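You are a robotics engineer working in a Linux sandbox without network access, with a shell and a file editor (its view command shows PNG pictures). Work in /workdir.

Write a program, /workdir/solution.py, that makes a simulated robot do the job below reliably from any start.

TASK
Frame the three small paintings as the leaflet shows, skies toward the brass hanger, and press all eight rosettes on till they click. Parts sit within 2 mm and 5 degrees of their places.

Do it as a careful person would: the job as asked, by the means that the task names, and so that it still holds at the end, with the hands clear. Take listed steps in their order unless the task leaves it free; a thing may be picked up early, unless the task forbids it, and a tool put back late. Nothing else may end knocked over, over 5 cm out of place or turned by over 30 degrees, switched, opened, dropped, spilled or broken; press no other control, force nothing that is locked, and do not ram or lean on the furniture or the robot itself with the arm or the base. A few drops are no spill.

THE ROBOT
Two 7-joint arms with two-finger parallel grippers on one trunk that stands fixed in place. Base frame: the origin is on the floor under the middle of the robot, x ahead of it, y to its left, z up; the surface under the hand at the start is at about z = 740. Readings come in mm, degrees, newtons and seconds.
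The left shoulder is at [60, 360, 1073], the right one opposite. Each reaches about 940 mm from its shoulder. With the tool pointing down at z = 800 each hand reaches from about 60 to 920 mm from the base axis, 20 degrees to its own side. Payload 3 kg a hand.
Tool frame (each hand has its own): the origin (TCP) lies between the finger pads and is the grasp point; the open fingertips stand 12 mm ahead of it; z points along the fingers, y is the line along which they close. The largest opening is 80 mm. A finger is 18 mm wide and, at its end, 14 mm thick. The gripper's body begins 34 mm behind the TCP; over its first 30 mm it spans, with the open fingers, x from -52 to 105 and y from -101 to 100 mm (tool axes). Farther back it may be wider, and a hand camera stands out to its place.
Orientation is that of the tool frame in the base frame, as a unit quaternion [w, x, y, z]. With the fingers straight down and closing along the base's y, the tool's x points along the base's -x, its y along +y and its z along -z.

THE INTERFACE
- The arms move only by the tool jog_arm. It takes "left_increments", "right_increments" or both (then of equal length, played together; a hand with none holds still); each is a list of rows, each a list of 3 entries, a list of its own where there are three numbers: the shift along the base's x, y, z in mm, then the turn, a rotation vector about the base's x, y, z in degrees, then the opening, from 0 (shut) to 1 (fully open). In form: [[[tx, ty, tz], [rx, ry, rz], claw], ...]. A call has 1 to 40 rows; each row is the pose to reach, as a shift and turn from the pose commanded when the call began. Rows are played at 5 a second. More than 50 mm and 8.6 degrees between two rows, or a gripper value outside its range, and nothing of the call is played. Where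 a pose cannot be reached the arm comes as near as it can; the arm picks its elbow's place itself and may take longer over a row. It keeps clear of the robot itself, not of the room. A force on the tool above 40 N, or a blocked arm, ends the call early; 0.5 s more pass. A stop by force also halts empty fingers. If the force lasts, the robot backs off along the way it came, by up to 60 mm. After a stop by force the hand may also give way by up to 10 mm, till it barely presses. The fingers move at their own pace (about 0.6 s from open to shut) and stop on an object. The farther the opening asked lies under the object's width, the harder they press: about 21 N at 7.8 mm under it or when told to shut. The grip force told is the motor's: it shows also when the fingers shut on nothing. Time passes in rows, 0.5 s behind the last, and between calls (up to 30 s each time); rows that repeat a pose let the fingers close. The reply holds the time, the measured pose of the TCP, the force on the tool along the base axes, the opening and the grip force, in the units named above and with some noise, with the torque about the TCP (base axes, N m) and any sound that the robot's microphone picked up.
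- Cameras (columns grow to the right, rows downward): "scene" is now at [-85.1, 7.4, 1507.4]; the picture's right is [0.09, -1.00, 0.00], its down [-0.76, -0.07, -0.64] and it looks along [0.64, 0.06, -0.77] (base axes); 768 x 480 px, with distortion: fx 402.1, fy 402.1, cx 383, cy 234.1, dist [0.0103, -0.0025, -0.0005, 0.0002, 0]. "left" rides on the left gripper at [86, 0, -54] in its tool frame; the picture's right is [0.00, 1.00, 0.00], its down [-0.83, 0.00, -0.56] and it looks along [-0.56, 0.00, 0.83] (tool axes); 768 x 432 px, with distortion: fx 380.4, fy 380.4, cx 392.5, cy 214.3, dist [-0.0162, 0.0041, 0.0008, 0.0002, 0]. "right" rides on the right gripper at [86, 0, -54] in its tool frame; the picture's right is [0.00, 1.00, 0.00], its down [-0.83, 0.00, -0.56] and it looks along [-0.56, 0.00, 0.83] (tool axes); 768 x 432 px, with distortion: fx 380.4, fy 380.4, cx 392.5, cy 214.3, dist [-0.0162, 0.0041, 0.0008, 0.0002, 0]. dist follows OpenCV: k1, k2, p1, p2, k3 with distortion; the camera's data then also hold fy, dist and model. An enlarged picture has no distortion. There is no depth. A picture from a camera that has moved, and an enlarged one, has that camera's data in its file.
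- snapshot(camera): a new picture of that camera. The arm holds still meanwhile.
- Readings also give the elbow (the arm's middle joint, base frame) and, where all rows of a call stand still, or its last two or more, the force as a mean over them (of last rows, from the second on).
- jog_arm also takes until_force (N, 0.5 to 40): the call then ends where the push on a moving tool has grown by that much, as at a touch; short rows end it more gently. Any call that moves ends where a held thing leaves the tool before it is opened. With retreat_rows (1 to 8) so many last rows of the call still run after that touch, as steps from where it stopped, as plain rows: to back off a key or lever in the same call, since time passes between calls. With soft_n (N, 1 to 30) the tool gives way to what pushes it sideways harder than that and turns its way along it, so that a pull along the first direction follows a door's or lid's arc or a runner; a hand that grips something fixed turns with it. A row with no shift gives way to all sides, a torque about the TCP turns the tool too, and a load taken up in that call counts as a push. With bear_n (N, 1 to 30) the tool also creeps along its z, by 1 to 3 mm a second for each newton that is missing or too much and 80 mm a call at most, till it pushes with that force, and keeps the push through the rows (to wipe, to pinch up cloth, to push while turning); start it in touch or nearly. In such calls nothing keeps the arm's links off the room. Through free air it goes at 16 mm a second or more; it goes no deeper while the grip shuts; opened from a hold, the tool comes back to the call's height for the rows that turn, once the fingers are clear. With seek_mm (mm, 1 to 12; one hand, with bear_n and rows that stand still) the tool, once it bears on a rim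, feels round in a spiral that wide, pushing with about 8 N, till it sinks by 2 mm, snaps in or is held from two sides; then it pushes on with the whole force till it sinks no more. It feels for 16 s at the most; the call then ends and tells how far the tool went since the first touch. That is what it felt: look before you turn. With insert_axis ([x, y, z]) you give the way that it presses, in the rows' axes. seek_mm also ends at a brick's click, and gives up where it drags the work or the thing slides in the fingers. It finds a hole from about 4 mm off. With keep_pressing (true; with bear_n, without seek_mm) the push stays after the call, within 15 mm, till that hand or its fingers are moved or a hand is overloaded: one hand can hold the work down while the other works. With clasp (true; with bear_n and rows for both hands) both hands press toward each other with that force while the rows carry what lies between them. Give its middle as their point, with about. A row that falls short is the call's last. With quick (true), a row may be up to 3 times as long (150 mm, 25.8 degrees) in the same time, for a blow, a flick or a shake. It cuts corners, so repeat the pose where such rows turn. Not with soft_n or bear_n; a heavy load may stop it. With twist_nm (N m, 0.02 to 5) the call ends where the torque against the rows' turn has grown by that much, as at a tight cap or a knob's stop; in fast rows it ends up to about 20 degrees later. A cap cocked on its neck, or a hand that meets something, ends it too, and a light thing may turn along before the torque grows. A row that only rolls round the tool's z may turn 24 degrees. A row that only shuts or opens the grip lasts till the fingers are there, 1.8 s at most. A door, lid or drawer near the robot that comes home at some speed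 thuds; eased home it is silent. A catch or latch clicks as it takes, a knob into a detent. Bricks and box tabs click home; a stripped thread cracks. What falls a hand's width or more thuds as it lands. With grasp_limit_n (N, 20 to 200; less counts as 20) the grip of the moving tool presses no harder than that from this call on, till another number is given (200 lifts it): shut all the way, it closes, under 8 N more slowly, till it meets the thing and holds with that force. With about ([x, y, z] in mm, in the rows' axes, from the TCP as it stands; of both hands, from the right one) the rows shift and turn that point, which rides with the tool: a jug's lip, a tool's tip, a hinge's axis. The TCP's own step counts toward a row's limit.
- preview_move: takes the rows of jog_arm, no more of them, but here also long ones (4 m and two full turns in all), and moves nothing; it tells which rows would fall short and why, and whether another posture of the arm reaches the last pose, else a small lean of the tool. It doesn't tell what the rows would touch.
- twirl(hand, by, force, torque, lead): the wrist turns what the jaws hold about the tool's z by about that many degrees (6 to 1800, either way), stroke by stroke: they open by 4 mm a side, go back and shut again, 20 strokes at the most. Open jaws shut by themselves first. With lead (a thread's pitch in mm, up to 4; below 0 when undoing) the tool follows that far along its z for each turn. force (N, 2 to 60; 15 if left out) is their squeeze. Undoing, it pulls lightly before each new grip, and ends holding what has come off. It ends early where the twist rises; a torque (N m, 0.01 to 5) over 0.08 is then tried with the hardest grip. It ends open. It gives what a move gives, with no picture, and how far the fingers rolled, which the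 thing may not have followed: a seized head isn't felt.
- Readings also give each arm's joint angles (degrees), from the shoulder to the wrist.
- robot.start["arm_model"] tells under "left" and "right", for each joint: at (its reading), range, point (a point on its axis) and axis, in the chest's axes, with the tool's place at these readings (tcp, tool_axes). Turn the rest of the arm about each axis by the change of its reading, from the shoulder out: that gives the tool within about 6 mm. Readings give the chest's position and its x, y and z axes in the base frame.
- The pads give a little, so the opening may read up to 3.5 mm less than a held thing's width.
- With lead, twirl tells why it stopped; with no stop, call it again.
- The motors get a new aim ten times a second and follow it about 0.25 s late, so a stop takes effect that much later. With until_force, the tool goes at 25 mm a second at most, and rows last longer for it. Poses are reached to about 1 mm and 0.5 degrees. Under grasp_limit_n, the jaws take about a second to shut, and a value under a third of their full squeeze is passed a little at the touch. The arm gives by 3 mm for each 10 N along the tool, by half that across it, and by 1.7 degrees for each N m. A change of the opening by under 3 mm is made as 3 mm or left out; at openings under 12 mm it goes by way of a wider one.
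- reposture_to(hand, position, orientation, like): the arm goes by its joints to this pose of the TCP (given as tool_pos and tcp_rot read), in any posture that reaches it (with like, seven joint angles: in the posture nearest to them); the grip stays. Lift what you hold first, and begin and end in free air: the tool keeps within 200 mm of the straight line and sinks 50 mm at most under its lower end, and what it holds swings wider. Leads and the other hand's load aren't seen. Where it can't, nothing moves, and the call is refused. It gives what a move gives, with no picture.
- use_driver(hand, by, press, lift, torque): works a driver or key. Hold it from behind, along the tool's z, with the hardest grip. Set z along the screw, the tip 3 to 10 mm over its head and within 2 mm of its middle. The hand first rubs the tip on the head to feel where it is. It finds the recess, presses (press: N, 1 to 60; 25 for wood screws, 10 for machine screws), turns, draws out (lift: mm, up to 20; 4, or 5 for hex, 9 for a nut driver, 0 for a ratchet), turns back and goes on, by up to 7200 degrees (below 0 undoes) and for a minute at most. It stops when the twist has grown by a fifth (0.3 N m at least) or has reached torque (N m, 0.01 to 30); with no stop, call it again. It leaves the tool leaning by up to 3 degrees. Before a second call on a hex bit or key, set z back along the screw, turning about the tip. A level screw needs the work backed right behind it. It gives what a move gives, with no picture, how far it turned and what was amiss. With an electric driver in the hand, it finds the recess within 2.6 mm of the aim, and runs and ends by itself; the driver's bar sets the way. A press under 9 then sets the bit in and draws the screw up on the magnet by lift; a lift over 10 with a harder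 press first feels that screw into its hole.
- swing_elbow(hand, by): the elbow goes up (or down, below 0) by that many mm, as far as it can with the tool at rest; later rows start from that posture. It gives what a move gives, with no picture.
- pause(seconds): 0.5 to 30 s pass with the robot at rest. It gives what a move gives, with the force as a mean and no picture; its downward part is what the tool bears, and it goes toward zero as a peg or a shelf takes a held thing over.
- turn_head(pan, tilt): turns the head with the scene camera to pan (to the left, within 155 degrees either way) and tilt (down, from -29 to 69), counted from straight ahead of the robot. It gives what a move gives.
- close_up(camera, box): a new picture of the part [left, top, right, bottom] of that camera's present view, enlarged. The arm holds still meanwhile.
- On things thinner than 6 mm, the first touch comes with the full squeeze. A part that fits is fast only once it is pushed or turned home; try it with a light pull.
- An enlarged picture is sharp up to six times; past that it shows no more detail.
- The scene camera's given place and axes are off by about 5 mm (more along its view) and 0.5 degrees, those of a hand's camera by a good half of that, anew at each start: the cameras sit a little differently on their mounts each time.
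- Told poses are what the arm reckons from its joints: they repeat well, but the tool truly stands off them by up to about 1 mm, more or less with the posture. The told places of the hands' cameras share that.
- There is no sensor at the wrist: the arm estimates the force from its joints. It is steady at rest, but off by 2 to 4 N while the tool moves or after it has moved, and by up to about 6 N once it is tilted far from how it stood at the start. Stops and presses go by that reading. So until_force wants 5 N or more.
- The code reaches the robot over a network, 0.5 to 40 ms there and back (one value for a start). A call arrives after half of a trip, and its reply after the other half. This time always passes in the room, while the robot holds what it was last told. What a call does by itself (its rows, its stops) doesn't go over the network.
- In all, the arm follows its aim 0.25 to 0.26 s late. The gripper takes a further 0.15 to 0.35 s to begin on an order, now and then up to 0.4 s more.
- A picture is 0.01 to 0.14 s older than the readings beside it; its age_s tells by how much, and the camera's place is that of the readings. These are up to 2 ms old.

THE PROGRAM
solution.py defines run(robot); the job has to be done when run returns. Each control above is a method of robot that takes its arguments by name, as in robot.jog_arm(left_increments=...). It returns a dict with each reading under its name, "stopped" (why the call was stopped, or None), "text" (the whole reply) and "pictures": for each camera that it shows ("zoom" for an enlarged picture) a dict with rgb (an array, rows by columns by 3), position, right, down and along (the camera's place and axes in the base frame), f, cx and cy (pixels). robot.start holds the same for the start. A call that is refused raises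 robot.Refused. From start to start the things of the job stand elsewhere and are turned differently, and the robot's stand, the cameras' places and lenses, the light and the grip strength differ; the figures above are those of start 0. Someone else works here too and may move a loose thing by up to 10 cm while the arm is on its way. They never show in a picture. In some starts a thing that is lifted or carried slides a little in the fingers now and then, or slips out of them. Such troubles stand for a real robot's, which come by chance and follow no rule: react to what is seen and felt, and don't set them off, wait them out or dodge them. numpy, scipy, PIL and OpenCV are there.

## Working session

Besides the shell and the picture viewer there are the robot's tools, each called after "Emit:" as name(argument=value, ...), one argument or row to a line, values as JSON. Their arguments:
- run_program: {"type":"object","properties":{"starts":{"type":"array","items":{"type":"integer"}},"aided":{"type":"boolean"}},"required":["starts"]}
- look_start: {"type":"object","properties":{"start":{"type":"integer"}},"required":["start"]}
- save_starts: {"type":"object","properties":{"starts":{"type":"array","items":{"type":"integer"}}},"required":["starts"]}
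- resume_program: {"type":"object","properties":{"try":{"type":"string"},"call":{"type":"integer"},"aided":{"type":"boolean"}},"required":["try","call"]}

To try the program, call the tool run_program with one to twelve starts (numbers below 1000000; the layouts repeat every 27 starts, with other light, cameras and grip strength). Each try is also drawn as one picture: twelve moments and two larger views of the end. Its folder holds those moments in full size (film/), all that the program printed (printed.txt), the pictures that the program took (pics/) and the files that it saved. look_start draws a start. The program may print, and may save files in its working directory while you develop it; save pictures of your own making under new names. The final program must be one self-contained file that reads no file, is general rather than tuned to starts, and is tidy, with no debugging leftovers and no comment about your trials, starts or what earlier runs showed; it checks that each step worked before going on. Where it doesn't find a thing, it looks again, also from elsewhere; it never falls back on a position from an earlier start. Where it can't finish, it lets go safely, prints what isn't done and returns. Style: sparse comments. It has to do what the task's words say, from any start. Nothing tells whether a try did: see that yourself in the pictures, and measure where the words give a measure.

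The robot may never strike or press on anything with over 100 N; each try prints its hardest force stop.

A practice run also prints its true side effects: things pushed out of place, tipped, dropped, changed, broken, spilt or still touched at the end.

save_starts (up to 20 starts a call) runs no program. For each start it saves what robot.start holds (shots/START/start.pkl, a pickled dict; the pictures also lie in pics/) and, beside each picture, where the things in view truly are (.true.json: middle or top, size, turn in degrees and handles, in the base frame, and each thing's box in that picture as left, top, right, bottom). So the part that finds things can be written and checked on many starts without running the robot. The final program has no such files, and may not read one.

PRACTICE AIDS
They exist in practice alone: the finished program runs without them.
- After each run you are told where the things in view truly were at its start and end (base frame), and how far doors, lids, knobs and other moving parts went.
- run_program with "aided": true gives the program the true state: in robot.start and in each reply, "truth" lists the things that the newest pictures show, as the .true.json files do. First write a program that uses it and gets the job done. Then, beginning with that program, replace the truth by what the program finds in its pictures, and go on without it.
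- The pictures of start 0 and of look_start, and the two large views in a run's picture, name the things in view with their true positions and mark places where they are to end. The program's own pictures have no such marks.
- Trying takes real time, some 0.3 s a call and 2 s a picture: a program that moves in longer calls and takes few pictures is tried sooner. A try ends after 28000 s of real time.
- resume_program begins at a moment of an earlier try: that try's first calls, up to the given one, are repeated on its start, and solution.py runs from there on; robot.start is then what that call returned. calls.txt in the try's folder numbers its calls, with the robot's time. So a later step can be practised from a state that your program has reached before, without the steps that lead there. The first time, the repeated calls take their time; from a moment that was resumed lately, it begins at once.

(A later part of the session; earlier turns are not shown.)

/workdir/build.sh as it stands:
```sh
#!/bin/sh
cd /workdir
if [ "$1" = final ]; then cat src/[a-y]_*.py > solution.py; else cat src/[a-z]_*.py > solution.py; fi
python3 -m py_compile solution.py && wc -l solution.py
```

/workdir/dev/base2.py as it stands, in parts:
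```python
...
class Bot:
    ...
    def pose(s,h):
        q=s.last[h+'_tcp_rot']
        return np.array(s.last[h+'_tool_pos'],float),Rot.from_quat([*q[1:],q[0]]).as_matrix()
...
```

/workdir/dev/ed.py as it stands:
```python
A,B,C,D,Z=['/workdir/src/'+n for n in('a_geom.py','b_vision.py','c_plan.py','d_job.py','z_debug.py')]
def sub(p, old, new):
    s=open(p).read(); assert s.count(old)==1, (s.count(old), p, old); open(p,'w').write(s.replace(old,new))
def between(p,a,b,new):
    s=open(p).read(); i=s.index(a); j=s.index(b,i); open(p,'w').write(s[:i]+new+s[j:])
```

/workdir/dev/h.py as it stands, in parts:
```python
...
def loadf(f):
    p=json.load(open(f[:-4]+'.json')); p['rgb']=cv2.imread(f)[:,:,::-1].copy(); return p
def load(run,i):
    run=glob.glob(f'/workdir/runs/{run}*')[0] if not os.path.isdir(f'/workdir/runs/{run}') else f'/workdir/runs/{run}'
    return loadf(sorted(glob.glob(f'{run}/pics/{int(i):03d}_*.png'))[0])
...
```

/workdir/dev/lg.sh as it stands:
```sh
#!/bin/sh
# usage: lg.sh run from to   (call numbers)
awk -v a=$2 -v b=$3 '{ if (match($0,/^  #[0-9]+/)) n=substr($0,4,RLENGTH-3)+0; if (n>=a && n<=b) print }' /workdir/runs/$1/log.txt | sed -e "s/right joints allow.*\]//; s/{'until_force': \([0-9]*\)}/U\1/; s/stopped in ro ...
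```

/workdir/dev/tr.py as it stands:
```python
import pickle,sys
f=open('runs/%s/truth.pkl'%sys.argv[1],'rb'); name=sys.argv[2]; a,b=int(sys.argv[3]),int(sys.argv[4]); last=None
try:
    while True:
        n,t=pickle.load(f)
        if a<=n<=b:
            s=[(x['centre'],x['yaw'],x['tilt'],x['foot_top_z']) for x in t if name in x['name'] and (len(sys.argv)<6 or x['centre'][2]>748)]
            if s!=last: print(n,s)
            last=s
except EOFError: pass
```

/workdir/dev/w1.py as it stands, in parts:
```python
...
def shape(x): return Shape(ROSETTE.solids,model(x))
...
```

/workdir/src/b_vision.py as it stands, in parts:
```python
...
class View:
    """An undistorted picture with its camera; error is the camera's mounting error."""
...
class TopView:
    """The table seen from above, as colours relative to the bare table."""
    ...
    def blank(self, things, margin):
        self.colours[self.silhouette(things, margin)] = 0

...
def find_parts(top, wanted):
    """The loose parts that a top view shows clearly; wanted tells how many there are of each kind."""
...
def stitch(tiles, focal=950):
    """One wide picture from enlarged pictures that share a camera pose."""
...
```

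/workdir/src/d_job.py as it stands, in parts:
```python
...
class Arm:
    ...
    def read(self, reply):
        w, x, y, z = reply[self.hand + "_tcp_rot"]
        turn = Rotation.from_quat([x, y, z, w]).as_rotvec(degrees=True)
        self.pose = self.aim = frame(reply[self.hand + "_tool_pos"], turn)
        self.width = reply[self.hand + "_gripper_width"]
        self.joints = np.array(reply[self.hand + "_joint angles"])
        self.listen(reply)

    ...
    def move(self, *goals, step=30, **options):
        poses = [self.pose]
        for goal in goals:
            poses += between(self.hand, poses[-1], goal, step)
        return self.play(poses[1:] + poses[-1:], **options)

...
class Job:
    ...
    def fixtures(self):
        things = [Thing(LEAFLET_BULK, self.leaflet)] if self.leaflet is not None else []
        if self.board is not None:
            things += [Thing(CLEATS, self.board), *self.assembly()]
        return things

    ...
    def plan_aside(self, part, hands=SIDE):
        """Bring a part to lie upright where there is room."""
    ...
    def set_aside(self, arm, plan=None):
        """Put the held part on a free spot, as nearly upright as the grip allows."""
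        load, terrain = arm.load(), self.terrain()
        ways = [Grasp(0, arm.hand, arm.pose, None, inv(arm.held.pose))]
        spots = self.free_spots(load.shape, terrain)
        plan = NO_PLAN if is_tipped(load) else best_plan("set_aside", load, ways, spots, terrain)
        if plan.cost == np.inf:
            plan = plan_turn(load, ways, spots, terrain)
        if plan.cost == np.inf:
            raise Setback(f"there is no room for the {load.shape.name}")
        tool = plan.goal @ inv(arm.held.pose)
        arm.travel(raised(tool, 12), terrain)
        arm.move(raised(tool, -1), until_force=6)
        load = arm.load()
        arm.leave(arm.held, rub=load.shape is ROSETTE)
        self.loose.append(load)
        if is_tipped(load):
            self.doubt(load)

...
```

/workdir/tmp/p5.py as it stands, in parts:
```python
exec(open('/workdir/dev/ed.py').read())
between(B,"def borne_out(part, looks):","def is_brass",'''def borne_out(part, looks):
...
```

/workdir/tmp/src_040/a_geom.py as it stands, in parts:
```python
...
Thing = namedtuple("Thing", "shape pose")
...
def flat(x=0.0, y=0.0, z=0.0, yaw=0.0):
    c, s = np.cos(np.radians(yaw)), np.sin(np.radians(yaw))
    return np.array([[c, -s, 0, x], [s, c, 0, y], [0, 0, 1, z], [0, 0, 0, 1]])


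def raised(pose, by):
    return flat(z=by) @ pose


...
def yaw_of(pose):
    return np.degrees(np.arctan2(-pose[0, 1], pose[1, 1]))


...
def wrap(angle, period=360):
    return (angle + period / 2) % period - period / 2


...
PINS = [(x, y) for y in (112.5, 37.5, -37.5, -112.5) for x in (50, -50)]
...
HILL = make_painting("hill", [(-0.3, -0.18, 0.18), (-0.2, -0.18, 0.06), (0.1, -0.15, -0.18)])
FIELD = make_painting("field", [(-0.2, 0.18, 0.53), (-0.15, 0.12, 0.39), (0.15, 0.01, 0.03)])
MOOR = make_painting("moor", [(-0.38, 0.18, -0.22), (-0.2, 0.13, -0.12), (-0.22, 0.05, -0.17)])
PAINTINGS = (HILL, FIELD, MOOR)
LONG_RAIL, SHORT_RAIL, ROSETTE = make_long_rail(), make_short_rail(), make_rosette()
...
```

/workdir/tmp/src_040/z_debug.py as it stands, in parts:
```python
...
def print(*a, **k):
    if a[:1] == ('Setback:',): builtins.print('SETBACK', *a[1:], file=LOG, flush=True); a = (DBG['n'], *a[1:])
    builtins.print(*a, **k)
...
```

```bash
cd /workdir && sh dev/lg.sh 040_start72 172 196 230 | grep -v genexpr; python3 dev/tr.py 040_start72 field 74 115 | tail; grep -h "passed its limit" runs/04[01]_*/log.txt runs/035_*/log.txt runs/030_*/log.txt | cut -c1-150
```

```text
 #174 jog_ r n26 [ 221.92 479.5 -145.67] -> [572.0, -170.2, 854.3] w 80.0 F [-1.4, -2.2, 2.3] t 319.0 
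 #175 jog_ r n6 [ 44. 95.2 -29.3] -> [615.9, -75.4, 824.9] w 80.0 F [-0.4, -1.0, 1.0] t 320.7 
 fit113 inspect rosette q 0.87 d [ 2.55 -1.26 -0.03 0.01 -0.03 -6.97] at [618.55 -76.26 739.97 -6.97] truth [682.0, -156.0, 747.0] yaw 59.0 tilt 0 z [740.0, 753.0]
 #177 jog_ r n5 [ 2.64 -0.88 -49.9 ] -> [618.4, -75.9, 775.5] w 35.7 F [-0.6, -1.4, 1.7] t 323.1 
 #178 jog_ r n2 [ 0.14 -0.38 -0.5 ] U8 -> [618.4, -77.0, 774.4] w 35.7 F [-1.0, -0.5, 1.1] t 324.0 
 fit114 approach rosette q 0.78 d [ 0.07 0.36 0.08 0.02 -0.02 -0.79] at [618.65 -75.93 740.08 -7.76] truth [682.0, -156.0, 747.0] yaw 59.0 tilt 0 z [740.0, 753.0]
approach SET_ASIDE rosette at [618.54 -76.28 746.7 -6.97] tip 0 foot 0.0 -> [530. -75.] cost 0.7 right tool [618.68 -75.85 755. 65.03] open 36 grip [ 0. 15. 0.] (13.8s)
 #180 jog_ r n6 [ 0.15 0.42 -20. ] U7 -> [619.1, -76.6, 754.8] w 35.7 F [-1.5, -1.9, 0.9] t 325.9 
 #181 jog_ r n3 [ 0.42 -0.75 -0.2 ] -> [619.1, -76.7, 754.7] w 19.2 F [-1.6, -1.6, 1.0] t 327.0 
 #182 jog_ r n3 [ 0. 0. 12.] -> [619.1, -76.6, 766.5] w 19.2 F [-0.9, -0.6, 0.0] t 328.1 
 fit115 measure_load rosette q 0.21 d [ 0.07 -0.06 0.16 -0. 0.05 -8.35] at [619.15 -76.58 751.66 56.99] 
 fit116 measure_load rosette q 0.82 d [ 0.14 -0.23 1.26 0.05 0.49 -0.96] at [619.3 -76.65 752.76 64.38] 
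measure_load tool in part [-0.18 0.23 13.74 -0.05 -0.49 0.96] tip 1 (1.3s)
 #185 jog_ r n13 [-89.28 1.72 -0.76] -> [529.8, -75.6, 765.9] w 19.2 F [-1.0, -1.1, 0.7] t 331.5 
 #186 jog_ r n2 [ 0.02 0.72 -13.16] U6 -> [530.3, -74.5, 754.4] w 19.2 F [-2.3, -0.1, 3.0] t 332.8 stopped in row 2 (right hand): the force on the tool passed its limit at 40 N (the readings are from after the stop); the commanded
 #187 jog_ r n3 [0. 0. 0.] -> [530.1, -74.6, 754.4] w 24.2 F [-1.8, -0.3, 0.9] t 334.3 
 #188 jog_ r n2 [ 0. 0. -2.5] U8 -> [530.1, -74.7, 752.4] w 24.2 F [-2.0, -0.3, 2.1] t 335.2 
 #189 jog_ r n3 [ 0. -0.1 45.5] -> [530.1, -74.8, 798.0] w 24.2 F [-1.3, -1.3, 1.8] t 336.4 
 #190 jog_ r n3 [0. 0. 0.] -> [530.1, -74.8, 797.9] w 0.0 F [-1.5, -1.3, 1.5] t 338.1 
 #191 jog_ r n4 [ 0. 0. 62.1] -> [530.1, -75.2, 859.3] w 0.0 F [-1.9, 0.1, 0.4] t 339.4 
 #192 jog_ r n26 [-155.26 -495.52 121.29] -> [374.8, -570.3, 981.2] w 79.5 F [-0.9, 0.0, 0.3] t 345.8 
 #193 jog_ r n5 [-24.8 -79.7 18.8] -> [349.9, -649.7, 999.8] w 79.5 F [-1.4, 0.0, 0.5] t 347.3 
 #194 repo r n1 0 -> [349.9, -649.6, 999.9] w 79.5 F [-2.1, -1.2, 0.4] t 348.5 
survey 14 loose of 14, 0 examined (12.6s)
choose FIT long rail at [764.1 590.4 749. 172.02] tip 0 foot 0.0 -> [50. 0.] cost -1.1 left tool [764.1 590.4 760.5 -7.98] open 40 grip [ 0. 20.5 0. ] (1.3s)
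74 [([662.0, 81.0, 788.0], -90.0, 0, [784.0, 793.0])]
75 [([661.0, 82.0, 787.0], -90.0, 0, [783.0, 792.0])]
76 [([662.0, 81.0, 760.0], -90.0, 0, [755.0, 765.0])]
78 [([662.0, 82.0, 758.0], -90.0, 1, [753.0, 764.0])]
79 [([662.0, 81.0, 753.0], -90.0, 1, [748.0, 758.0])]
80 [([662.0, 81.0, 752.0], -90.0, 2, [747.0, 758.0])]
82 [([662.0, 81.0, 752.0], -90.0, 2, [746.0, 758.0])]
112 [([663.0, 81.0, 752.0], -90.0, 2, [746.0, 758.0])]
113 [([661.0, 81.0, 750.0], -90.0, 0, [746.0, 755.0])]
114 [([660.0, 81.0, 750.0], -90.0, 0, [746.0, 755.0])]
  #186 jog_ r n2 [  0.02   0.72 -13.16] {'until_force': 6} -> [530.3, -74.5, 754.4] w 19.2 F [-2.3, -0.1, 3.0] t 332.8 stopped in row 2 (right hand): 
  #542 jog_ r n9 [0.04 0.39 2.82] {'until_force': 28} -> [713.5, 68.1, 781.5] w 18.7 F [-3.9, -0.4, 3.6] t 828.5 stopped in row 7 (right hand): the fo
```

```bash
cd /workdir && python3 - <<'E'
exec(open('/workdir/dev/ed.py').read())
sub(D,"        arm.move(raised(tool, -1), until_force=6)\n","        arm.move(raised(tool, -1), step=2.5, until_force=6)\n")
E
cat > dev/y7.py <<'E'
exec(open('/workdir/dev/h.py').read())
from multiprocessing import Pool
S=pickle.load(open('/workdir/tmp/surveys.pkl','rb'))
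S={k:v for k,v in S.items() if min(v['q'])>.7}
L={int(k.split('start')[1])%27:k for k in S}
WANT=Counter({HILL:1,FIELD:1,MOOR:1,LONG_RAIL:2,SHORT_RAIL:4,ROSETTE:8})
class R: 
    Refused=KeyError; start=pickle.load(open('/workdir/shots/44/start.pkl','rb'))
def one(n):
    s=S[L[n]]; view=View(stitch([loadf(f) for f in s['files']]),s['err'])
    job=Job(R()); job.board=flat(*s['board'][:3,3],wrap(yaw_of(s['board']),180)); job.leaflet=s['leaflet']
    job.slots=[Thing(kind, flat(0, y, 6)) for kind, y in zip(PAINTINGS, (75, 0, -75))]+[Thing(LONG_RAIL, flat(x, 0, 9, 90)) for x in (50, -50)]
    job.slots += [Thing(SHORT_RAIL, flat(0, y, 9)) for _, y in PINS[::2]]+[Thing(ROSETTE, flat(x, y, 27)) for x, y in PINS]
    top=TopView(view); top.blank(job.fixtures(),2)
    parts=find_parts(top,WANT); out=[]
    for p in parts:
        job.placed=job.slots[:{ROSETTE:9,SHORT_RAIL:5,LONG_RAIL:3}.get(p.shape,0)]
        later=[q for q in parts if q is not p and (q.shape is ROSETTE and p.shape is not ROSETTE or q.shape is SHORT_RAIL and p.shape in (LONG_RAIL,*PAINTINGS) or q.shape is LONG_RAIL and p.shape in PAINTINGS)]
        res=[]
        for dx,dy in ((0,0),(4,4),(4,-4),(-4,0)):
            q=Thing(p.shape,flat(dx,dy)@p.pose); job.loose=later+[q]
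            pl=job.plan_aside(q); res.append('%s%.0f'%((pl.act or '-')[:4],pl.cost))
            if pl.cost<4: break
        if len(res)>1: out.append('%s %s %s'%(p.shape.name,p.pose[:2,3].round(),' '.join(res)))
    return n,out
with Pool(2) as P:
    for n,out in P.map(one,sorted(L),1):
        for o in out: print(n,o)
print(len(L))
E
time OMP_NUM_THREADS=1 python3 dev/y7.py
```

```text
0 short rail [942. 276.] set_8 set_9 set_10 set_8
0 field painting [ 903. -281.] set_9 drag16 drag16 set_9
2 rosette [808. -23.] set_5 set_7 set_5 set_4
3 rosette [ 896. -223.] set_7 set_8 set_7 set_6
4 hill painting [ 859. -305.] set_5 set_6 set_6 set_4
5 short rail [806. 329.] set_5 set_4 set_5 set_4
5 rosette [ 892. -171.] set_8 set_8 set_8 set_7
6 short rail [896. 328.] set_10 set_13 set_13 set_9
6 field painting [ 920. -358.] set_9 set_9 set_9 set_7
7 rosette [808.  45.] set_4 set_5 set_4 set_4
8 rosette [ 896. -231.] set_8 set_11 set_8 set_8
8 rosette [ 632. -127.] drag12 drag12 set_4 drag13
9 short rail [829. 186.] set_6 set_6 set_6 set_5
10 rosette [836. -55.] set_7 set_7 set_7 set_6
12 short rail [894. 472.] set_4 set_4 set_4 set_4
12 rosette [ 900. -271.] set_6 set_7 set_7 set_6
12 rosette [ 692. -135.] set_4 drag15 set_1
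13 rosette [ 896. -215.] drag19 drag20 drag19 drag20
15 short rail [849. 533.] set_5 set_5 set_5 set_4
15 short rail [804. 198.] set_7 set_9 set_10 set_5
15 moor painting [ 876. -234.] set_11 drag15 set_12 set_8
15 rosette [820.  45.] set_5 set_5 set_9 set_5
16 rosette [820. -39.] set_5 set_5 set_5 set_5
17 rosette [ 884. -319.] set_11 drag24 set_9 set_8
20 short rail [800. 372.] set_5 set_4 set_5 set_5
21 short rail [896. 476.] set_5 set_5 set_5 set_4
21 rosette [828. -55.] set_5 set_6 set_5 set_5
22 short rail [862. -38.] drag16 drag16 drag16 drag16
22 moor painting [ 910. -329.] drag17 drag17 drag17 drag16
22 rosette [ 868. -219.] set_4 set_5 set_5 set_4
24 rosette [812. -15.] set_5 set_6 set_5 set_5
25 rosette [ 652. -223.] set_5 set_6 set_3
27
real	2m18.640s
user	4m31.318s
sys	0m0.732s
```

```bash
cd /workdir && ./build.sh && cat dev/st.py
```

```text
1891 solution.py
import sys,glob,re,collections,numpy as np
Q=collections.defaultdict(list); D=collections.defaultdict(list)
for f in sorted(sum([glob.glob(f'/workdir/runs/{p}_*/log.txt') for p in sys.argv[1:]],[])):
    t=open(f).read()
    print(f.split('/')[-2],'snaps',t.count('heard: snap'),'U28',t.count("'until_force': 28"),'aside',len(re.findall(r'^approach.*ASIDE',t,re.M)),'drag',len(re.findall(r'^approach.*DRAG',t,re.M)),'sights',t.count('\nsight'),'heard',set(re.findall(r'heard: ([a-z ,]+)',t)), t.strip().split('\n')[-1])
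    for m in re.finditer(r'fit\d+ (\w+) ([a-z ]+) q ([\d.]+) d \[([^\]]*)\]',t):
        k=(m[1],m[2].split()[-1] if 'painting' in m[2] else m[2]); Q[k].append(float(m[3])); D[k].append(np.fromstring(m[4],sep=' '))
np.set_printoptions(precision=2,suppress=True,linewidth=200)
for k in sorted(Q):
    q=np.array(Q[k]); 
    print('%-14s %-11s n%4d'%(*k,len(q)),np.percentile(q[q>0],[0,3,10,50,90]), np.percentile(np.abs(D[k]),100,axis=0) if k[0] in('check','looks_seated') else '')
```

Emit:
run_program(
  starts=[74,75,76,77,78,79,80,81,82,83,64,67],
  aided=true,
)

```text
start 74: the program ran to its end; ended at 889 s after 592 calls; force stops 0; side effects: none; picture: runs/042_start74/film.png
truly, at the start (base frame, mm): small hill painting middle [651.0, -127.0, 744.0], turned 172.0 degrees; small field painting middle [595.0, -330.0, 744.0], turned -123.0 degrees; small moor painting middle [592.0, -18.0, 744.0], turned -86.0 degrees; long frame rail middle [555.0, 533.0, 749.0], turned -89.0 degrees; long frame rail middle [622.0, 541.0, 749.0], turned -90.0 degrees; short frame rail middle [765.0, 631.0, 749.0], turned 18.0 degrees; short frame rail middle [807.0, 363.0, 749.0], turned 93.0 degrees; short frame rail middle [369.0, 435.0, 749.0], turned -103.0 degrees; short frame rail middle [836.0, 512.0, 749.0], turned -20.0 degrees; brass rosette middle [561.0, 74.0, 747.0], turned 23.0 degrees; brass rosette middle [788.0, -302.0, 747.0], turned -164.0 degrees; brass rosette middle [672.0, -9.0, 747.0], turned -43.0 degrees; brass rosette middle [639.0, -225.0, 747.0], turned -79.0 degrees; brass rosette middle [428.0, 153.0, 747.0], turned -87.0 degrees; brass rosette middle [787.0, -207.0, 747.0], turned -116.0 degrees; brass rosette middle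 [784.0, -146.0, 747.0], turned 108.0 degrees
truly, at the end (base frame, mm): small hill painting middle [661.0, 256.0, 750.0], turned -90.0 degrees; small field painting middle [660.0, 181.0, 750.0], turned -90.0 degrees; small moor painting middle [660.0, 105.0, 750.0], turned -90.0 degrees; long frame rail middle [710.0, 181.0, 758.0], turned -90.0 degrees; long frame rail middle [610.0, 181.0, 758.0], turned -90.0 degrees; short frame rail middle [660.0, 68.0, 758.0], turned 0.0 degrees; short frame rail middle [660.0, 293.0, 758.0], turned 180.0 degrees; short frame rail middle [660.0, 143.0, 758.0], turned 0.0 degrees; short frame rail middle [661.0, 218.0, 758.0], turned 0.0 degrees; brass rosette middle [710.0, 293.0, 774.0], turned 20.0 degrees; brass rosette middle [610.0, 143.0, 774.0], turned -142.0 degrees; brass rosette middle [610.0, 218.0, 774.0], turned -18.0 degrees; brass rosette middle [710.0, 68.0, 774.0], turned -53.0 degrees; brass rosette middle [610.0, 293.0, 774.0], turned -90.0 degrees; brass rosette middle [610.0, 68.0, 774.0], turned -109.0 degrees; brass rosette middle [710.0, 143.0, 774.0], turned 126.0 degrees
479 the rosette does not lie as it seemed to
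The frame is assembled.

start 75: the program ran to its end; ended at 1027 s after 701 calls; force stops 0; side effects: none; picture: runs/042_start75/film.png
truly, at the start (base frame, mm): small hill painting middle [502.0, 115.0, 744.0], turned -35.0 degrees; small field painting middle [595.0, -269.0, 744.0], turned 8.0 degrees; small moor painting middle [639.0, -139.0, 744.0], turned 105.0 degrees; long frame rail middle [563.0, 339.0, 749.0], turned -113.0 degrees; long frame rail middle [860.0, 404.0, 749.0], turned 177.0 degrees; short frame rail middle [732.0, 282.0, 749.0], turned 171.0 degrees; short frame rail middle [734.0, 347.0, 749.0], turned -3.0 degrees; short frame rail middle [818.0, 541.0, 749.0], turned 4.0 degrees; short frame rail middle [901.0, 472.0, 749.0], turned -8.0 degrees; brass rosette middle [588.0, 143.0, 747.0], turned 113.0 degrees; brass rosette middle [627.0, -439.0, 747.0], turned 154.0 degrees; brass rosette middle [609.0, 28.0, 747.0], turned 51.0 degrees; brass rosette middle [812.0, -378.0, 747.0], turned -94.0 degrees; brass rosette middle [834.0, -59.0, 747.0], turned -150.0 degrees; brass rosette middle [665.0, -354.0, 747.0], turned 123.0 degrees; brass rosette middle [827.0, -167.0, 747.0], turned -13.0 degrees
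truly, at the end (base frame, mm): small hill painting middle [710.0, 155.0, 750.0], turned -90.0 degrees; small field painting middle [710.0, 80.0, 750.0], turned -90.0 degrees; small moor painting middle [711.0, 4.0, 750.0], turned -90.0 degrees; long frame rail middle [760.0, 80.0, 758.0], turned -90.0 degrees; long frame rail middle [660.0, 79.0, 758.0], turned 90.0 degrees; short frame rail middle [710.0, -33.0, 758.0], turned 180.0 degrees; short frame rail middle [710.0, 42.0, 758.0], turned 0.0 degrees; short frame rail middle [710.0, 117.0, 758.0], turned 0.0 degrees; short frame rail middle [710.0, 192.0, 758.0], turned 0.0 degrees; brass rosette middle [760.0, 192.0, 774.0], turned 129.0 degrees; brass rosette middle [760.0, -33.0, 774.0], turned 159.0 degrees; brass rosette middle [660.0, 192.0, 774.0], turned 58.0 degrees; brass rosette middle [660.0, 42.0, 774.0], turned -91.0 degrees; brass rosette middle [760.0, 42.0, 774.0], turned -141.0 degrees; brass rosette middle [660.0, -33.0, 774.0], turned 126.0 degrees; brass rosette middle [660.0, 117.0, 774.0], turned 7.0 degrees
144 the field painting does not go in
420 the short rail does not go in
The frame is assembled.

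start 76: the program ran to its end; ended at 1186 s after 698 calls; force stops 0; side effects: none; picture: runs/042_start76/film.png
truly, at the start (base frame, mm): small hill painting middle [637.0, -333.0, 744.0], turned 89.0 degrees; small field painting middle [496.0, -169.0, 744.0], turned -13.0 degrees; small moor painting middle [906.0, -322.0, 744.0], turned 163.0 degrees; long frame rail middle [486.0, 292.0, 749.0], turned -94.0 degrees; long frame rail middle [607.0, 394.0, 749.0], turned -78.0 degrees; short frame rail middle [856.0, -31.0, 749.0], turned -95.0 degrees; short frame rail middle [762.0, 249.0, 749.0], turned 41.0 degrees; short frame rail middle [702.0, 455.0, 749.0], turned -101.0 degrees; short frame rail middle [811.0, 534.0, 749.0], turned -112.0 degrees; brass rosette middle [616.0, 97.0, 747.0], turned -74.0 degrees; brass rosette middle [710.0, -276.0, 747.0], turned 82.0 degrees; brass rosette middle [566.0, -32.0, 747.0], turned 88.0 degrees; brass rosette middle [437.0, -275.0, 747.0], turned -149.0 degrees; brass rosette middle [742.0, -367.0, 747.0], turned 42.0 degrees; brass rosette middle [869.0, -213.0, 747.0], turned 14.0 degrees; brass rosette middle [661.0, -161.0, 747.0], turned 4.0 degrees
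truly, at the end (base frame, mm): small hill painting middle [710.0, 105.0, 750.0], turned -89.0 degrees; small field painting middle [710.0, 29.0, 750.0], turned -90.0 degrees; small moor painting middle [710.0, -45.0, 750.0], turned -90.0 degrees; long frame rail middle [660.0, 30.0, 758.0], turned -90.0 degrees; long frame rail middle [760.0, 30.0, 758.0], turned -90.0 degrees; short frame rail middle [711.0, -83.0, 758.0], turned 180.0 degrees; short frame rail middle [711.0, 67.0, 758.0], turned 0.0 degrees; short frame rail middle [711.0, -8.0, 758.0], turned 0.0 degrees; short frame rail middle [710.0, 142.0, 758.0], turned 0.0 degrees; brass rosette middle [660.0, 142.0, 774.0], turned 168.0 degrees; brass rosette middle [660.0, -83.0, 774.0], turned 90.0 degrees; brass rosette middle [760.0, 142.0, 774.0], turned 90.0 degrees; brass rosette middle [660.0, -8.0, 774.0], turned -126.0 degrees; brass rosette middle [660.0, 67.0, 774.0], turned 34.0 degrees; brass rosette middle [760.0, 67.0, 774.0], turned 0.0 degrees; brass rosette middle [760.0, -83.0, 774.0], turned 18.0 degrees
142 the moor painting does not sit right
361 the short rail does not lie as it seemed to
The frame is assembled.

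start 77: the program ran to its end; ended at 844 s after 573 calls; force stops 0; side effects: none; picture: runs/042_start77/film.png
truly, at the start (base frame, mm): small hill painting middle [704.0, -232.0, 744.0], turned -72.0 degrees; small field painting middle [796.0, -70.0, 744.0], turned 2.0 degrees; small moor painting middle [461.0, -265.0, 744.0], turned -60.0 degrees; long frame rail middle [555.0, 452.0, 749.0], turned -91.0 degrees; long frame rail middle [451.0, 297.0, 749.0], turned 108.0 degrees; short frame rail middle [725.0, 321.0, 749.0], turned -10.0 degrees; short frame rail middle [672.0, 435.0, 749.0], turned -21.0 degrees; short frame rail middle [799.0, 574.0, 749.0], turned -33.0 degrees; short frame rail middle [867.0, 443.0, 749.0], turned -156.0 degrees; brass rosette middle [525.0, -68.0, 747.0], turned -117.0 degrees; brass rosette middle [611.0, -211.0, 747.0], turned -177.0 degrees; brass rosette middle [532.0, 13.0, 747.0], turned 134.0 degrees; brass rosette middle [790.0, -305.0, 747.0], turned 102.0 degrees; brass rosette middle [795.0, 115.0, 747.0], turned 45.0 degrees; brass rosette middle [687.0, -142.0, 747.0], turned -168.0 degrees; brass rosette middle [637.0, -44.0, 747.0], turned -32.0 degrees
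truly, at the end (base frame, mm): small hill painting middle [660.0, 205.0, 750.0], turned -90.0 degrees; small field painting middle [660.0, 130.0, 750.0], turned -90.0 degrees; small moor painting middle [660.0, 55.0, 750.0], turned -90.0 degrees; long frame rail middle [710.0, 130.0, 758.0], turned -90.0 degrees; long frame rail middle [610.0, 130.0, 758.0], turned 90.0 degrees; short frame rail middle [661.0, 17.0, 758.0], turned 0.0 degrees; short frame rail middle [660.0, 92.0, 758.0], turned 0.0 degrees; short frame rail middle [660.0, 167.0, 758.0], turned 0.0 degrees; short frame rail middle [660.0, 242.0, 758.0], turned 180.0 degrees; brass rosette middle [610.0, 242.0, 774.0], turned -127.0 degrees; brass rosette middle [610.0, 17.0, 774.0], turned 162.0 degrees; brass rosette middle [710.0, 242.0, 774.0], turned 163.0 degrees; brass rosette middle [610.0, 92.0, 774.0], turned 145.0 degrees; brass rosette middle [710.0, 167.0, 774.0], turned 17.0 degrees; brass rosette middle [710.0, 17.0, 774.0], turned -159.0 degrees; brass rosette middle [610.0, 167.0, 774.0], turned 54.0 degrees
216 the short rail slipped out of the fingers
The frame is assembled.

start 78: the program ran to its end; ended at 843 s after 574 calls; force stops 0; side effects: none; picture: runs/042_start78/film.png
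truly, at the start (base frame, mm): small hill painting middle [615.0, -156.0, 744.0], turned 23.0 degrees; small field painting middle [743.0, -381.0, 744.0], turned -26.0 degrees; small moor painting middle [780.0, -241.0, 744.0], turned -123.0 degrees; long frame rail middle [501.0, 513.0, 749.0], turned -117.0 degrees; long frame rail middle [613.0, 455.0, 749.0], turned -90.0 degrees; short frame rail middle [568.0, 111.0, 749.0], turned 91.0 degrees; short frame rail middle [401.0, 237.0, 749.0], turned 86.0 degrees; short frame rail middle [745.0, 339.0, 749.0], turned -16.0 degrees; short frame rail middle [802.0, 503.0, 749.0], turned -154.0 degrees; brass rosette middle [659.0, -314.0, 747.0], turned 56.0 degrees; brass rosette middle [525.0, 42.0, 747.0], turned -144.0 degrees; brass rosette middle [563.0, -13.0, 747.0], turned -112.0 degrees; brass rosette middle [366.0, -135.0, 747.0], turned 134.0 degrees; brass rosette middle [747.0, -111.0, 747.0], turned 114.0 degrees; brass rosette middle [779.0, 57.0, 747.0], turned 6.0 degrees; brass rosette middle [591.0, -276.0, 747.0], turned -32.0 degrees
truly, at the end (base frame, mm): small hill painting middle [660.0, 205.0, 750.0], turned -90.0 degrees; small field painting middle [660.0, 130.0, 750.0], turned -90.0 degrees; small moor painting middle [660.0, 55.0, 750.0], turned -90.0 degrees; long frame rail middle [610.0, 130.0, 758.0], turned 90.0 degrees; long frame rail middle [710.0, 130.0, 758.0], turned -90.0 degrees; short frame rail middle [660.0, 18.0, 758.0], turned -180.0 degrees; short frame rail middle [660.0, 93.0, 758.0], turned -180.0 degrees; short frame rail middle [660.0, 243.0, 758.0], turned 0.0 degrees; short frame rail middle [660.0, 168.0, 758.0], turned -180.0 degrees; brass rosette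 middle [610.0, 93.0, 774.0], turned 73.0 degrees; brass rosette middle [610.0, 243.0, 774.0], turned -126.0 degrees; brass rosette middle [710.0, 243.0, 774.0], turned -126.0 degrees; brass rosette middle [610.0, 168.0, 774.0], turned 161.0 degrees; brass rosette middle [610.0, 17.0, 775.0], turned 95.0 degrees; brass rosette middle [710.0, 168.0, 774.0], turned -18.0 degrees; brass rosette middle [710.0, 18.0, 774.0], turned -16.0 degrees
The frame is assembled.

start 79: the program ran to its end; ended at 833 s after 593 calls; force stops 0; side effects: none; picture: runs/042_start79/film.png
truly, at the start (base frame, mm): small hill painting middle [368.0, -320.0, 744.0], turned -4.0 degrees; small field painting middle [553.0, -486.0, 744.0], turned -171.0 degrees; small moor painting middle [739.0, -355.0, 744.0], turned -152.0 degrees; long frame rail middle [552.0, 288.0, 749.0], turned -91.0 degrees; long frame rail middle [600.0, 239.0, 749.0], turned -90.0 degrees; short frame rail middle [715.0, 150.0, 749.0], turned 0.0 degrees; short frame rail middle [393.0, 215.0, 749.0], turned -83.0 degrees; short frame rail middle [801.0, 229.0, 749.0], turned -1.0 degrees; short frame rail middle [782.0, 362.0, 749.0], turned 47.0 degrees; brass rosette middle [649.0, -224.0, 747.0], turned 104.0 degrees; brass rosette middle [469.0, -175.0, 747.0], turned 3.0 degrees; brass rosette middle [584.0, -298.0, 747.0], turned 10.0 degrees; brass rosette middle [808.0, -224.0, 747.0], turned -156.0 degrees; brass rosette middle [460.0, -121.0, 747.0], turned -11.0 degrees; brass rosette middle [814.0, -494.0, 747.0], turned 178.0 degrees; brass rosette middle [526.0, -357.0, 747.0], turned 115.0 degrees
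truly, at the end (base frame, mm): small hill painting middle [660.0, 5.0, 750.0], turned -90.0 degrees; small field painting middle [660.0, -70.0, 750.0], turned -90.0 degrees; small moor painting middle [661.0, -145.0, 750.0], turned -90.0 degrees; long frame rail middle [710.0, -69.0, 758.0], turned -90.0 degrees; long frame rail middle [610.0, -70.0, 758.0], turned -90.0 degrees; short frame rail middle [660.0, -32.0, 758.0], turned 0.0 degrees; short frame rail middle [660.0, -107.0, 758.0], turned 0.0 degrees; short frame rail middle [660.0, 43.0, 758.0], turned 0.0 degrees; short frame rail middle [660.0, -182.0, 758.0], turned 0.0 degrees; brass rosette middle [710.0, 43.0, 774.0], turned 17.0 degrees; brass rosette middle [610.0, -107.0, 774.0], turned 18.0 degrees; brass rosette middle [610.0, -32.0, 774.0], turned 20.0 degrees; brass rosette middle [611.0, -182.0, 774.0], turned -160.0 degrees; brass rosette middle [710.0, -32.0, 774.0], turned -19.0 degrees; brass rosette middle [711.0, -182.0, 774.0], turned -162.0 degrees; brass rosette middle [710.0, -107.0, 774.0], turned 127.0 degrees
The frame is assembled.

start 80: the program ran to its end; ended at 1022 s after 642 calls; force stops 0; side effects: none; picture: runs/042_start80/film.png
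truly, at the start (base frame, mm): small hill painting middle [648.0, -353.0, 744.0], turned 22.0 degrees; small field painting middle [472.0, -240.0, 744.0], turned -29.0 degrees; small moor painting middle [455.0, -28.0, 744.0], turned 3.0 degrees; long frame rail middle [479.0, 341.0, 749.0], turned -94.0 degrees; long frame rail middle [596.0, 310.0, 749.0], turned -82.0 degrees; short frame rail middle [735.0, 295.0, 749.0], turned -23.0 degrees; short frame rail middle [761.0, 397.0, 749.0], turned 1.0 degrees; short frame rail middle [819.0, 561.0, 749.0], turned 170.0 degrees; short frame rail middle [755.0, 470.0, 749.0], turned 15.0 degrees; brass rosette middle [815.0, -183.0, 747.0], turned 180.0 degrees; brass rosette middle [872.0, -283.0, 747.0], turned -107.0 degrees; brass rosette middle [568.0, -211.0, 747.0], turned -99.0 degrees; brass rosette middle [666.0, -161.0, 747.0], turned 78.0 degrees; brass rosette middle [496.0, 54.0, 747.0], turned -129.0 degrees; brass rosette middle [612.0, -10.0, 747.0], turned -123.0 degrees; brass rosette middle [610.0, -97.0, 747.0], turned -37.0 degrees
truly, at the end (base frame, mm): small hill painting middle [710.0, 156.0, 750.0], turned -90.0 degrees; small field painting middle [710.0, 80.0, 750.0], turned -90.0 degrees; small moor painting middle [710.0, 5.0, 750.0], turned -90.0 degrees; long frame rail middle [760.0, 80.0, 758.0], turned -90.0 degrees; long frame rail middle [660.0, 80.0, 758.0], turned -90.0 degrees; short frame rail middle [711.0, 118.0, 758.0], turned 0.0 degrees; short frame rail middle [710.0, 43.0, 758.0], turned 0.0 degrees; short frame rail middle [710.0, 193.0, 758.0], turned 180.0 degrees; short frame rail middle [710.0, -32.0, 758.0], turned 0.0 degrees; brass rosette middle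 [760.0, -32.0, 774.0], turned 161.0 degrees; brass rosette middle [760.0, 118.0, 774.0], turned -90.0 degrees; brass rosette middle [760.0, 43.0, 774.0], turned -51.0 degrees; brass rosette middle [660.0, 43.0, 774.0], turned 53.0 degrees; brass rosette middle [760.0, 193.0, 774.0], turned -121.0 degrees; brass rosette middle [660.0, 193.0, 774.0], turned -126.0 degrees; brass rosette middle [660.0, 118.0, 774.0], turned -19.0 degrees
93 the field painting does not sit right
The frame is assembled.

start 81: the program ran to its end; ended at 917 s after 615 calls; force stops 1, the hardest at 40 N; side effects: none; picture: runs/042_start81/film.png
truly, at the start (base frame, mm): small hill painting middle [400.0, -10.0, 744.0], turned 111.0 degrees; small field painting middle [898.0, -295.0, 744.0], turned 149.0 degrees; small moor painting middle [529.0, -134.0, 744.0], turned -52.0 degrees; long frame rail middle [434.0, 275.0, 749.0], turned 95.0 degrees; long frame rail middle [600.0, 318.0, 749.0], turned -86.0 degrees; short frame rail middle [741.0, 214.0, 749.0], turned -1.0 degrees; short frame rail middle [749.0, 274.0, 749.0], turned 10.0 degrees; short frame rail middle [941.0, 262.0, 749.0], turned -4.0 degrees; short frame rail middle [720.0, 406.0, 749.0], turned 88.0 degrees; brass rosette middle [723.0, -267.0, 747.0], turned 98.0 degrees; brass rosette middle [414.0, -230.0, 747.0], turned -108.0 degrees; brass rosette middle [671.0, -331.0, 747.0], turned -93.0 degrees; brass rosette middle [558.0, -403.0, 747.0], turned -114.0 degrees; brass rosette middle [762.0, -197.0, 747.0], turned -132.0 degrees; brass rosette middle [669.0, -382.0, 747.0], turned -174.0 degrees; brass rosette middle [519.0, -287.0, 747.0], turned 67.0 degrees
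truly, at the end (base frame, mm): small hill painting middle [660.0, 105.0, 750.0], turned -90.0 degrees; small field painting middle [660.0, 30.0, 750.0], turned -90.0 degrees; small moor painting middle [660.0, -45.0, 750.0], turned -90.0 degrees; long frame rail middle [710.0, 30.0, 758.0], turned 90.0 degrees; long frame rail middle [610.0, 30.0, 758.0], turned -90.0 degrees; short frame rail middle [660.0, -83.0, 758.0], turned -1.0 degrees; short frame rail middle [660.0, -8.0, 758.0], turned 0.0 degrees; short frame rail middle [660.0, 142.0, 758.0], turned 0.0 degrees; short frame rail middle [660.0, 67.0, 758.0], turned 180.0 degrees; brass rosette middle [610.0, -82.0, 774.0], turned 90.0 degrees; brass rosette middle [710.0, 142.0, 774.0], turned -53.0 degrees; brass rosette middle [710.0, 67.0, 774.0], turned -90.0 degrees; brass rosette middle [610.0, -7.0, 774.0], turned -127.0 degrees; brass rosette middle [710.0, -83.0, 774.0], turned -124.0 degrees; brass rosette middle [710.0, -8.0, 774.0], turned -162.0 degrees; brass rosette middle [610.0, 143.0, 774.0], turned 69.0 degrees
The frame is assembled.

start 82: the program ran to its end; ended at 947 s after 629 calls; force stops 0; side effects: none; picture: runs/042_start82/film.png
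truly, at the start (base frame, mm): small hill painting middle [868.0, -358.0, 744.0], turned 98.0 degrees; small field painting middle [499.0, -421.0, 744.0], turned 152.0 degrees; small moor painting middle [477.0, -274.0, 744.0], turned 24.0 degrees; long frame rail middle [458.0, 284.0, 749.0], turned -2.0 degrees; long frame rail middle [455.0, 98.0, 749.0], turned -62.0 degrees; short frame rail middle [697.0, 150.0, 749.0], turned 4.0 degrees; short frame rail middle [786.0, 238.0, 749.0], turned 15.0 degrees; short frame rail middle [821.0, 356.0, 749.0], turned 7.0 degrees; short frame rail middle [527.0, 411.0, 749.0], turned 92.0 degrees; brass rosette middle [565.0, -134.0, 747.0], turned 168.0 degrees; brass rosette middle [562.0, -262.0, 747.0], turned 157.0 degrees; brass rosette middle [678.0, -198.0, 747.0], turned 128.0 degrees; brass rosette middle [759.0, -417.0, 747.0], turned -11.0 degrees; brass rosette middle [727.0, -246.0, 747.0], turned -122.0 degrees; brass rosette middle [588.0, -361.0, 747.0], turned 59.0 degrees; brass rosette middle [786.0, -283.0, 747.0], turned 80.0 degrees
truly, at the end (base frame, mm): small hill painting middle [661.0, 55.0, 750.0], turned -90.0 degrees; small field painting middle [661.0, -20.0, 750.0], turned -90.0 degrees; small moor painting middle [661.0, -95.0, 750.0], turned -90.0 degrees; long frame rail middle [711.0, -20.0, 758.0], turned -90.0 degrees; long frame rail middle [611.0, -20.0, 758.0], turned -90.0 degrees; short frame rail middle [660.0, -133.0, 758.0], turned -180.0 degrees; short frame rail middle [660.0, -58.0, 758.0], turned 0.0 degrees; short frame rail middle [661.0, 92.0, 758.0], turned 0.0 degrees; short frame rail middle [661.0, 17.0, 758.0], turned 180.0 degrees; brass rosette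 middle [710.0, 92.0, 774.0], turned -162.0 degrees; brass rosette middle [710.0, 17.0, 774.0], turned 154.0 degrees; brass rosette middle [610.0, -133.0, 774.0], turned 52.0 degrees; brass rosette middle [610.0, 17.0, 774.0], turned -19.0 degrees; brass rosette middle [610.0, 92.0, 774.0], turned -97.0 degrees; brass rosette middle [610.0, -58.0, 774.0], turned 56.0 degrees; brass rosette middle [710.0, -58.0, 774.0], turned 53.0 degrees
93 the field painting does not sit right
The frame is assembled.

start 83: the program ran to its end; ended at 903 s after 603 calls; force stops 0; side effects: none; picture: runs/042_start83/film.png
truly, at the start (base frame, mm): small hill painting middle [877.0, -355.0, 744.0], turned -84.0 degrees; small field painting middle [494.0, -392.0, 744.0], turned -40.0 degrees; small moor painting middle [447.0, -125.0, 744.0], turned 125.0 degrees; long frame rail middle [496.0, 350.0, 749.0], turned -172.0 degrees; long frame rail middle [494.0, 114.0, 749.0], turned -104.0 degrees; short frame rail middle [663.0, 186.0, 749.0], turned -1.0 degrees; short frame rail middle [726.0, 235.0, 749.0], turned 3.0 degrees; short frame rail middle [749.0, 379.0, 749.0], turned -77.0 degrees; short frame rail middle [864.0, 436.0, 749.0], turned 134.0 degrees; brass rosette middle [334.0, -170.0, 747.0], turned -95.0 degrees; brass rosette middle [670.0, -202.0, 747.0], turned -151.0 degrees; brass rosette middle [816.0, -30.0, 747.0], turned -156.0 degrees; brass rosette middle [639.0, -442.0, 747.0], turned 105.0 degrees; brass rosette middle [624.0, -184.0, 747.0], turned -125.0 degrees; brass rosette middle [795.0, -482.0, 747.0], turned 133.0 degrees; brass rosette middle [588.0, -226.0, 747.0], turned 1.0 degrees
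truly, at the end (base frame, mm): small hill painting middle [660.0, 55.0, 750.0], turned -90.0 degrees; small field painting middle [660.0, -20.0, 750.0], turned -90.0 degrees; small moor painting middle [660.0, -95.0, 750.0], turned -90.0 degrees; long frame rail middle [610.0, -20.0, 758.0], turned 90.0 degrees; long frame rail middle [710.0, -20.0, 758.0], turned -90.0 degrees; short frame rail middle [660.0, 92.0, 758.0], turned 0.0 degrees; short frame rail middle [660.0, 18.0, 758.0], turned 0.0 degrees; short frame rail middle [660.0, -57.0, 758.0], turned 0.0 degrees; short frame rail middle [660.0, -133.0, 758.0], turned -180.0 degrees; brass rosette middle [710.0, 17.0, 774.0], turned -130.0 degrees; brass rosette middle [610.0, -133.0, 774.0], turned -164.0 degrees; brass rosette middle [710.0, 92.0, 774.0], turned 180.0 degrees; brass rosette middle [610.0, 17.0, 774.0], turned 127.0 degrees; brass rosette middle [610.0, 92.0, 774.0], turned -125.0 degrees; brass rosette middle [710.0, -133.0, 774.0], turned 125.0 degrees; brass rosette middle [710.0, -58.0, 774.0], turned 17.0 degrees
364 the rosette slipped out of the fingers
The frame is assembled.

start 64: the program ran to its end; ended at 1066 s after 676 calls; force stops 0; side effects: none; picture: runs/042_start64/film.png
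truly, at the start (base frame, mm): small hill painting middle [762.0, -308.0, 744.0], turned -161.0 degrees; small field painting middle [639.0, -454.0, 744.0], turned 104.0 degrees; small moor painting middle [505.0, -92.0, 744.0], turned 30.0 degrees; long frame rail middle [579.0, 336.0, 749.0], turned 88.0 degrees; long frame rail middle [636.0, 319.0, 749.0], turned -88.0 degrees; short frame rail middle [467.0, 101.0, 749.0], turned -9.0 degrees; short frame rail middle [778.0, 243.0, 749.0], turned -30.0 degrees; short frame rail middle [874.0, 377.0, 749.0], turned 7.0 degrees; short frame rail middle [780.0, 507.0, 749.0], turned -63.0 degrees; brass rosette middle [772.0, -154.0, 747.0], turned 38.0 degrees; brass rosette middle [721.0, -229.0, 747.0], turned 165.0 degrees; brass rosette middle [659.0, -145.0, 747.0], turned 169.0 degrees; brass rosette middle [593.0, -328.0, 747.0], turned 119.0 degrees; brass rosette middle [788.0, -210.0, 747.0], turned -161.0 degrees; brass rosette middle [838.0, -61.0, 747.0], turned -49.0 degrees; brass rosette middle [724.0, -156.0, 747.0], turned 59.0 degrees
truly, at the end (base frame, mm): small hill painting middle [710.0, 104.0, 750.0], turned -90.0 degrees; small field painting middle [709.0, 29.0, 750.0], turned -90.0 degrees; small moor painting middle [710.0, -46.0, 750.0], turned -90.0 degrees; long frame rail middle [760.0, 29.0, 758.0], turned 90.0 degrees; long frame rail middle [660.0, 30.0, 758.0], turned -90.0 degrees; short frame rail middle [710.0, -8.0, 758.0], turned 0.0 degrees; short frame rail middle [710.0, 67.0, 758.0], turned 0.0 degrees; short frame rail middle [710.0, 142.0, 758.0], turned 0.0 degrees; short frame rail middle [710.0, -83.0, 758.0], turned 0.0 degrees; brass rosette middle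 [660.0, 142.0, 774.0], turned -1.0 degrees; brass rosette middle [660.0, -83.0, 774.0], turned 160.0 degrees; brass rosette middle [760.0, 67.0, 774.0], turned -122.0 degrees; brass rosette middle [660.0, 67.0, 774.0], turned 143.0 degrees; brass rosette middle [760.0, -83.0, 774.0], turned -161.0 degrees; brass rosette middle [760.0, 142.0, 774.0], turned 123.0 degrees; brass rosette middle [760.0, -8.0, 774.0], turned 75.0 degrees
255 the short rail slipped out of the fingers
The frame is assembled.

start 67: the program ran to its end; ended at 945 s after 609 calls; force stops 0; side effects: none; picture: runs/042_start67/film.png
truly, at the start (base frame, mm): small hill painting middle [681.0, -244.0, 744.0], turned 90.0 degrees; small field painting middle [543.0, -458.0, 744.0], turned -45.0 degrees; small moor painting middle [448.0, -84.0, 744.0], turned -67.0 degrees; long frame rail middle [445.0, 287.0, 749.0], turned 80.0 degrees; long frame rail middle [797.0, 460.0, 749.0], turned -162.0 degrees; short frame rail middle [522.0, 83.0, 749.0], turned -95.0 degrees; short frame rail middle [838.0, 299.0, 749.0], turned 2.0 degrees; short frame rail middle [778.0, 362.0, 749.0], turned -2.0 degrees; short frame rail middle [549.0, 293.0, 749.0], turned 66.0 degrees; brass rosette middle [640.0, -386.0, 747.0], turned 142.0 degrees; brass rosette middle [701.0, -343.0, 747.0], turned 1.0 degrees; brass rosette middle [755.0, -341.0, 747.0], turned 153.0 degrees; brass rosette middle [739.0, -176.0, 747.0], turned 12.0 degrees; brass rosette middle [845.0, -306.0, 747.0], turned -27.0 degrees; brass rosette middle [542.0, -35.0, 747.0], turned -2.0 degrees; brass rosette middle [908.0, -212.0, 747.0], turned -97.0 degrees
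truly, at the end (base frame, mm): small hill painting middle [660.0, 105.0, 750.0], turned -90.0 degrees; small field painting middle [660.0, 29.0, 750.0], turned -90.0 degrees; small moor painting middle [660.0, -45.0, 750.0], turned -90.0 degrees; long frame rail middle [709.0, 30.0, 758.0], turned 90.0 degrees; long frame rail middle [609.0, 30.0, 758.0], turned 90.0 degrees; short frame rail middle [660.0, -8.0, 758.0], turned 0.0 degrees; short frame rail middle [659.0, 142.0, 758.0], turned 0.0 degrees; short frame rail middle [660.0, -83.0, 758.0], turned 0.0 degrees; short frame rail middle [659.0, 67.0, 758.0], turned -180.0 degrees; brass rosette middle [710.0, -8.0, 774.0], turned 131.0 degrees; brass rosette middle [610.0, 67.0, 774.0], turned 36.0 degrees; brass rosette middle [610.0, -83.0, 774.0], turned 161.0 degrees; brass rosette middle [609.0, 142.0, 774.0], turned 44.0 degrees; brass rosette middle [710.0, 67.0, 774.0], turned -53.0 degrees; brass rosette middle [709.0, 142.0, 774.0], turned 18.0 degrees; brass rosette middle [710.0, -83.0, 774.0], turned -158.0 degrees
240 the short rail does not lie as it seemed to
The frame is assembled.
```

```bash
cd /workdir; python3 dev/st.py 042 | head -12; grep -n "U28\|until_force': 28" runs/042_start78/log.txt | sed -e "s/stopped in row.*as was asked[^;]*;//" | cut -c1-250
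```

```text
042_start64 snaps 8 U28 8 aside 2 drag 0 sights 57 heard {'snap'} END 2138s calls 676
042_start67 snaps 8 U28 8 aside 1 drag 1 sights 48 heard {'snap'} END 1907s calls 609
042_start74 snaps 8 U28 8 aside 1 drag 0 sights 52 heard {'snap'} END 1975s calls 592
042_start75 snaps 8 U28 8 aside 1 drag 0 sights 70 heard {'snap'} END 2372s calls 701
042_start76 snaps 8 U28 8 aside 1 drag 3 sights 52 heard {'snap'} END 2260s calls 698
042_start77 snaps 8 U28 7 aside 0 drag 0 sights 49 heard {'snap'} END 1829s calls 573
042_start78 snaps 8 U28 8 aside 1 drag 0 sights 53 heard {'pop', 'snap'} END 1898s calls 574
042_start79 snaps 8 U28 7 aside 1 drag 0 sights 57 heard {'snap'} END 1805s calls 593
042_start80 snaps 8 U28 7 aside 2 drag 0 sights 49 heard {'snap'} END 2031s calls 642
042_start81 snaps 8 U28 7 aside 2 drag 0 sights 53 heard {'snap'} END 1947s calls 615
042_start82 snaps 8 U28 7 aside 2 drag 0 sights 48 heard {'snap'} END 1912s calls 629
042_start83 snaps 8 U28 8 aside 1 drag 0 sights 48 heard {'snap'} END 1970s calls 603
509:  #353 jog_ l n9 [0. 0. 0.] {'until_force': 28} -> [610.3, 242.5, 782.1] w 19.0 F [-0.2, 0.6, 2.1] t 536.8  the commanded pose now lies on the row's line, as far along as the tool got heard: snap
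551:  #384 jog_ l n9 [ 0.09 -0.51  2.16] {'until_force': 28} -> [710.4, 242.1, 782.0] w 19.0 F [0.9, 1.2, 0.7] t 577.4  heard: snap
593:  #414 jog_ r n9 [0. 0. 0.] {'until_force': 28} -> [610.7, 92.6, 782.2] w 19.0 F [-1.7, 1.0, -2.3] t 617.2  heard: snap
636:  #446 jog_ r n9 [ 0.28 -0.38  2.31] {'until_force': 28} -> [612.0, 17.3, 779.8] w 18.7 F [3.4, 1.1, -5.3] t 660.1  heard: snap
671:  #475 jog_ r n9 [ 0.47 -0.29  2.92] {'until_force': 28} -> [711.0, 17.8, 782.4] w 19.0 F [-1.7, 0.8, -2.6] t 701.5  heard: snap
710:  #506 jog_ l n9 [0. 0. 0.] {'until_force': 28} -> [610.7, 167.8, 782.2] w 18.2 F [-0.3, 0.7, 2.3] t 745.1  the commanded pose now lies on the row's line, as far along as the tool got heard: snap
746:  #535 jog_ l n9 [0.48 0.24 2.88] {'until_force': 28} -> [711.0, 167.8, 782.5] w 19.5 F [-0.6, -0.1, -1.2] t 785.1  heard: snap
790:  #568 jog_ r n9 [ 0.09 -0.28  2.39] {'until_force': 28} -> [711.7, 94.1, 783.3] w 19.5 F [-1.7, -0.7, -3.0] t 828.3  heard: snap
```

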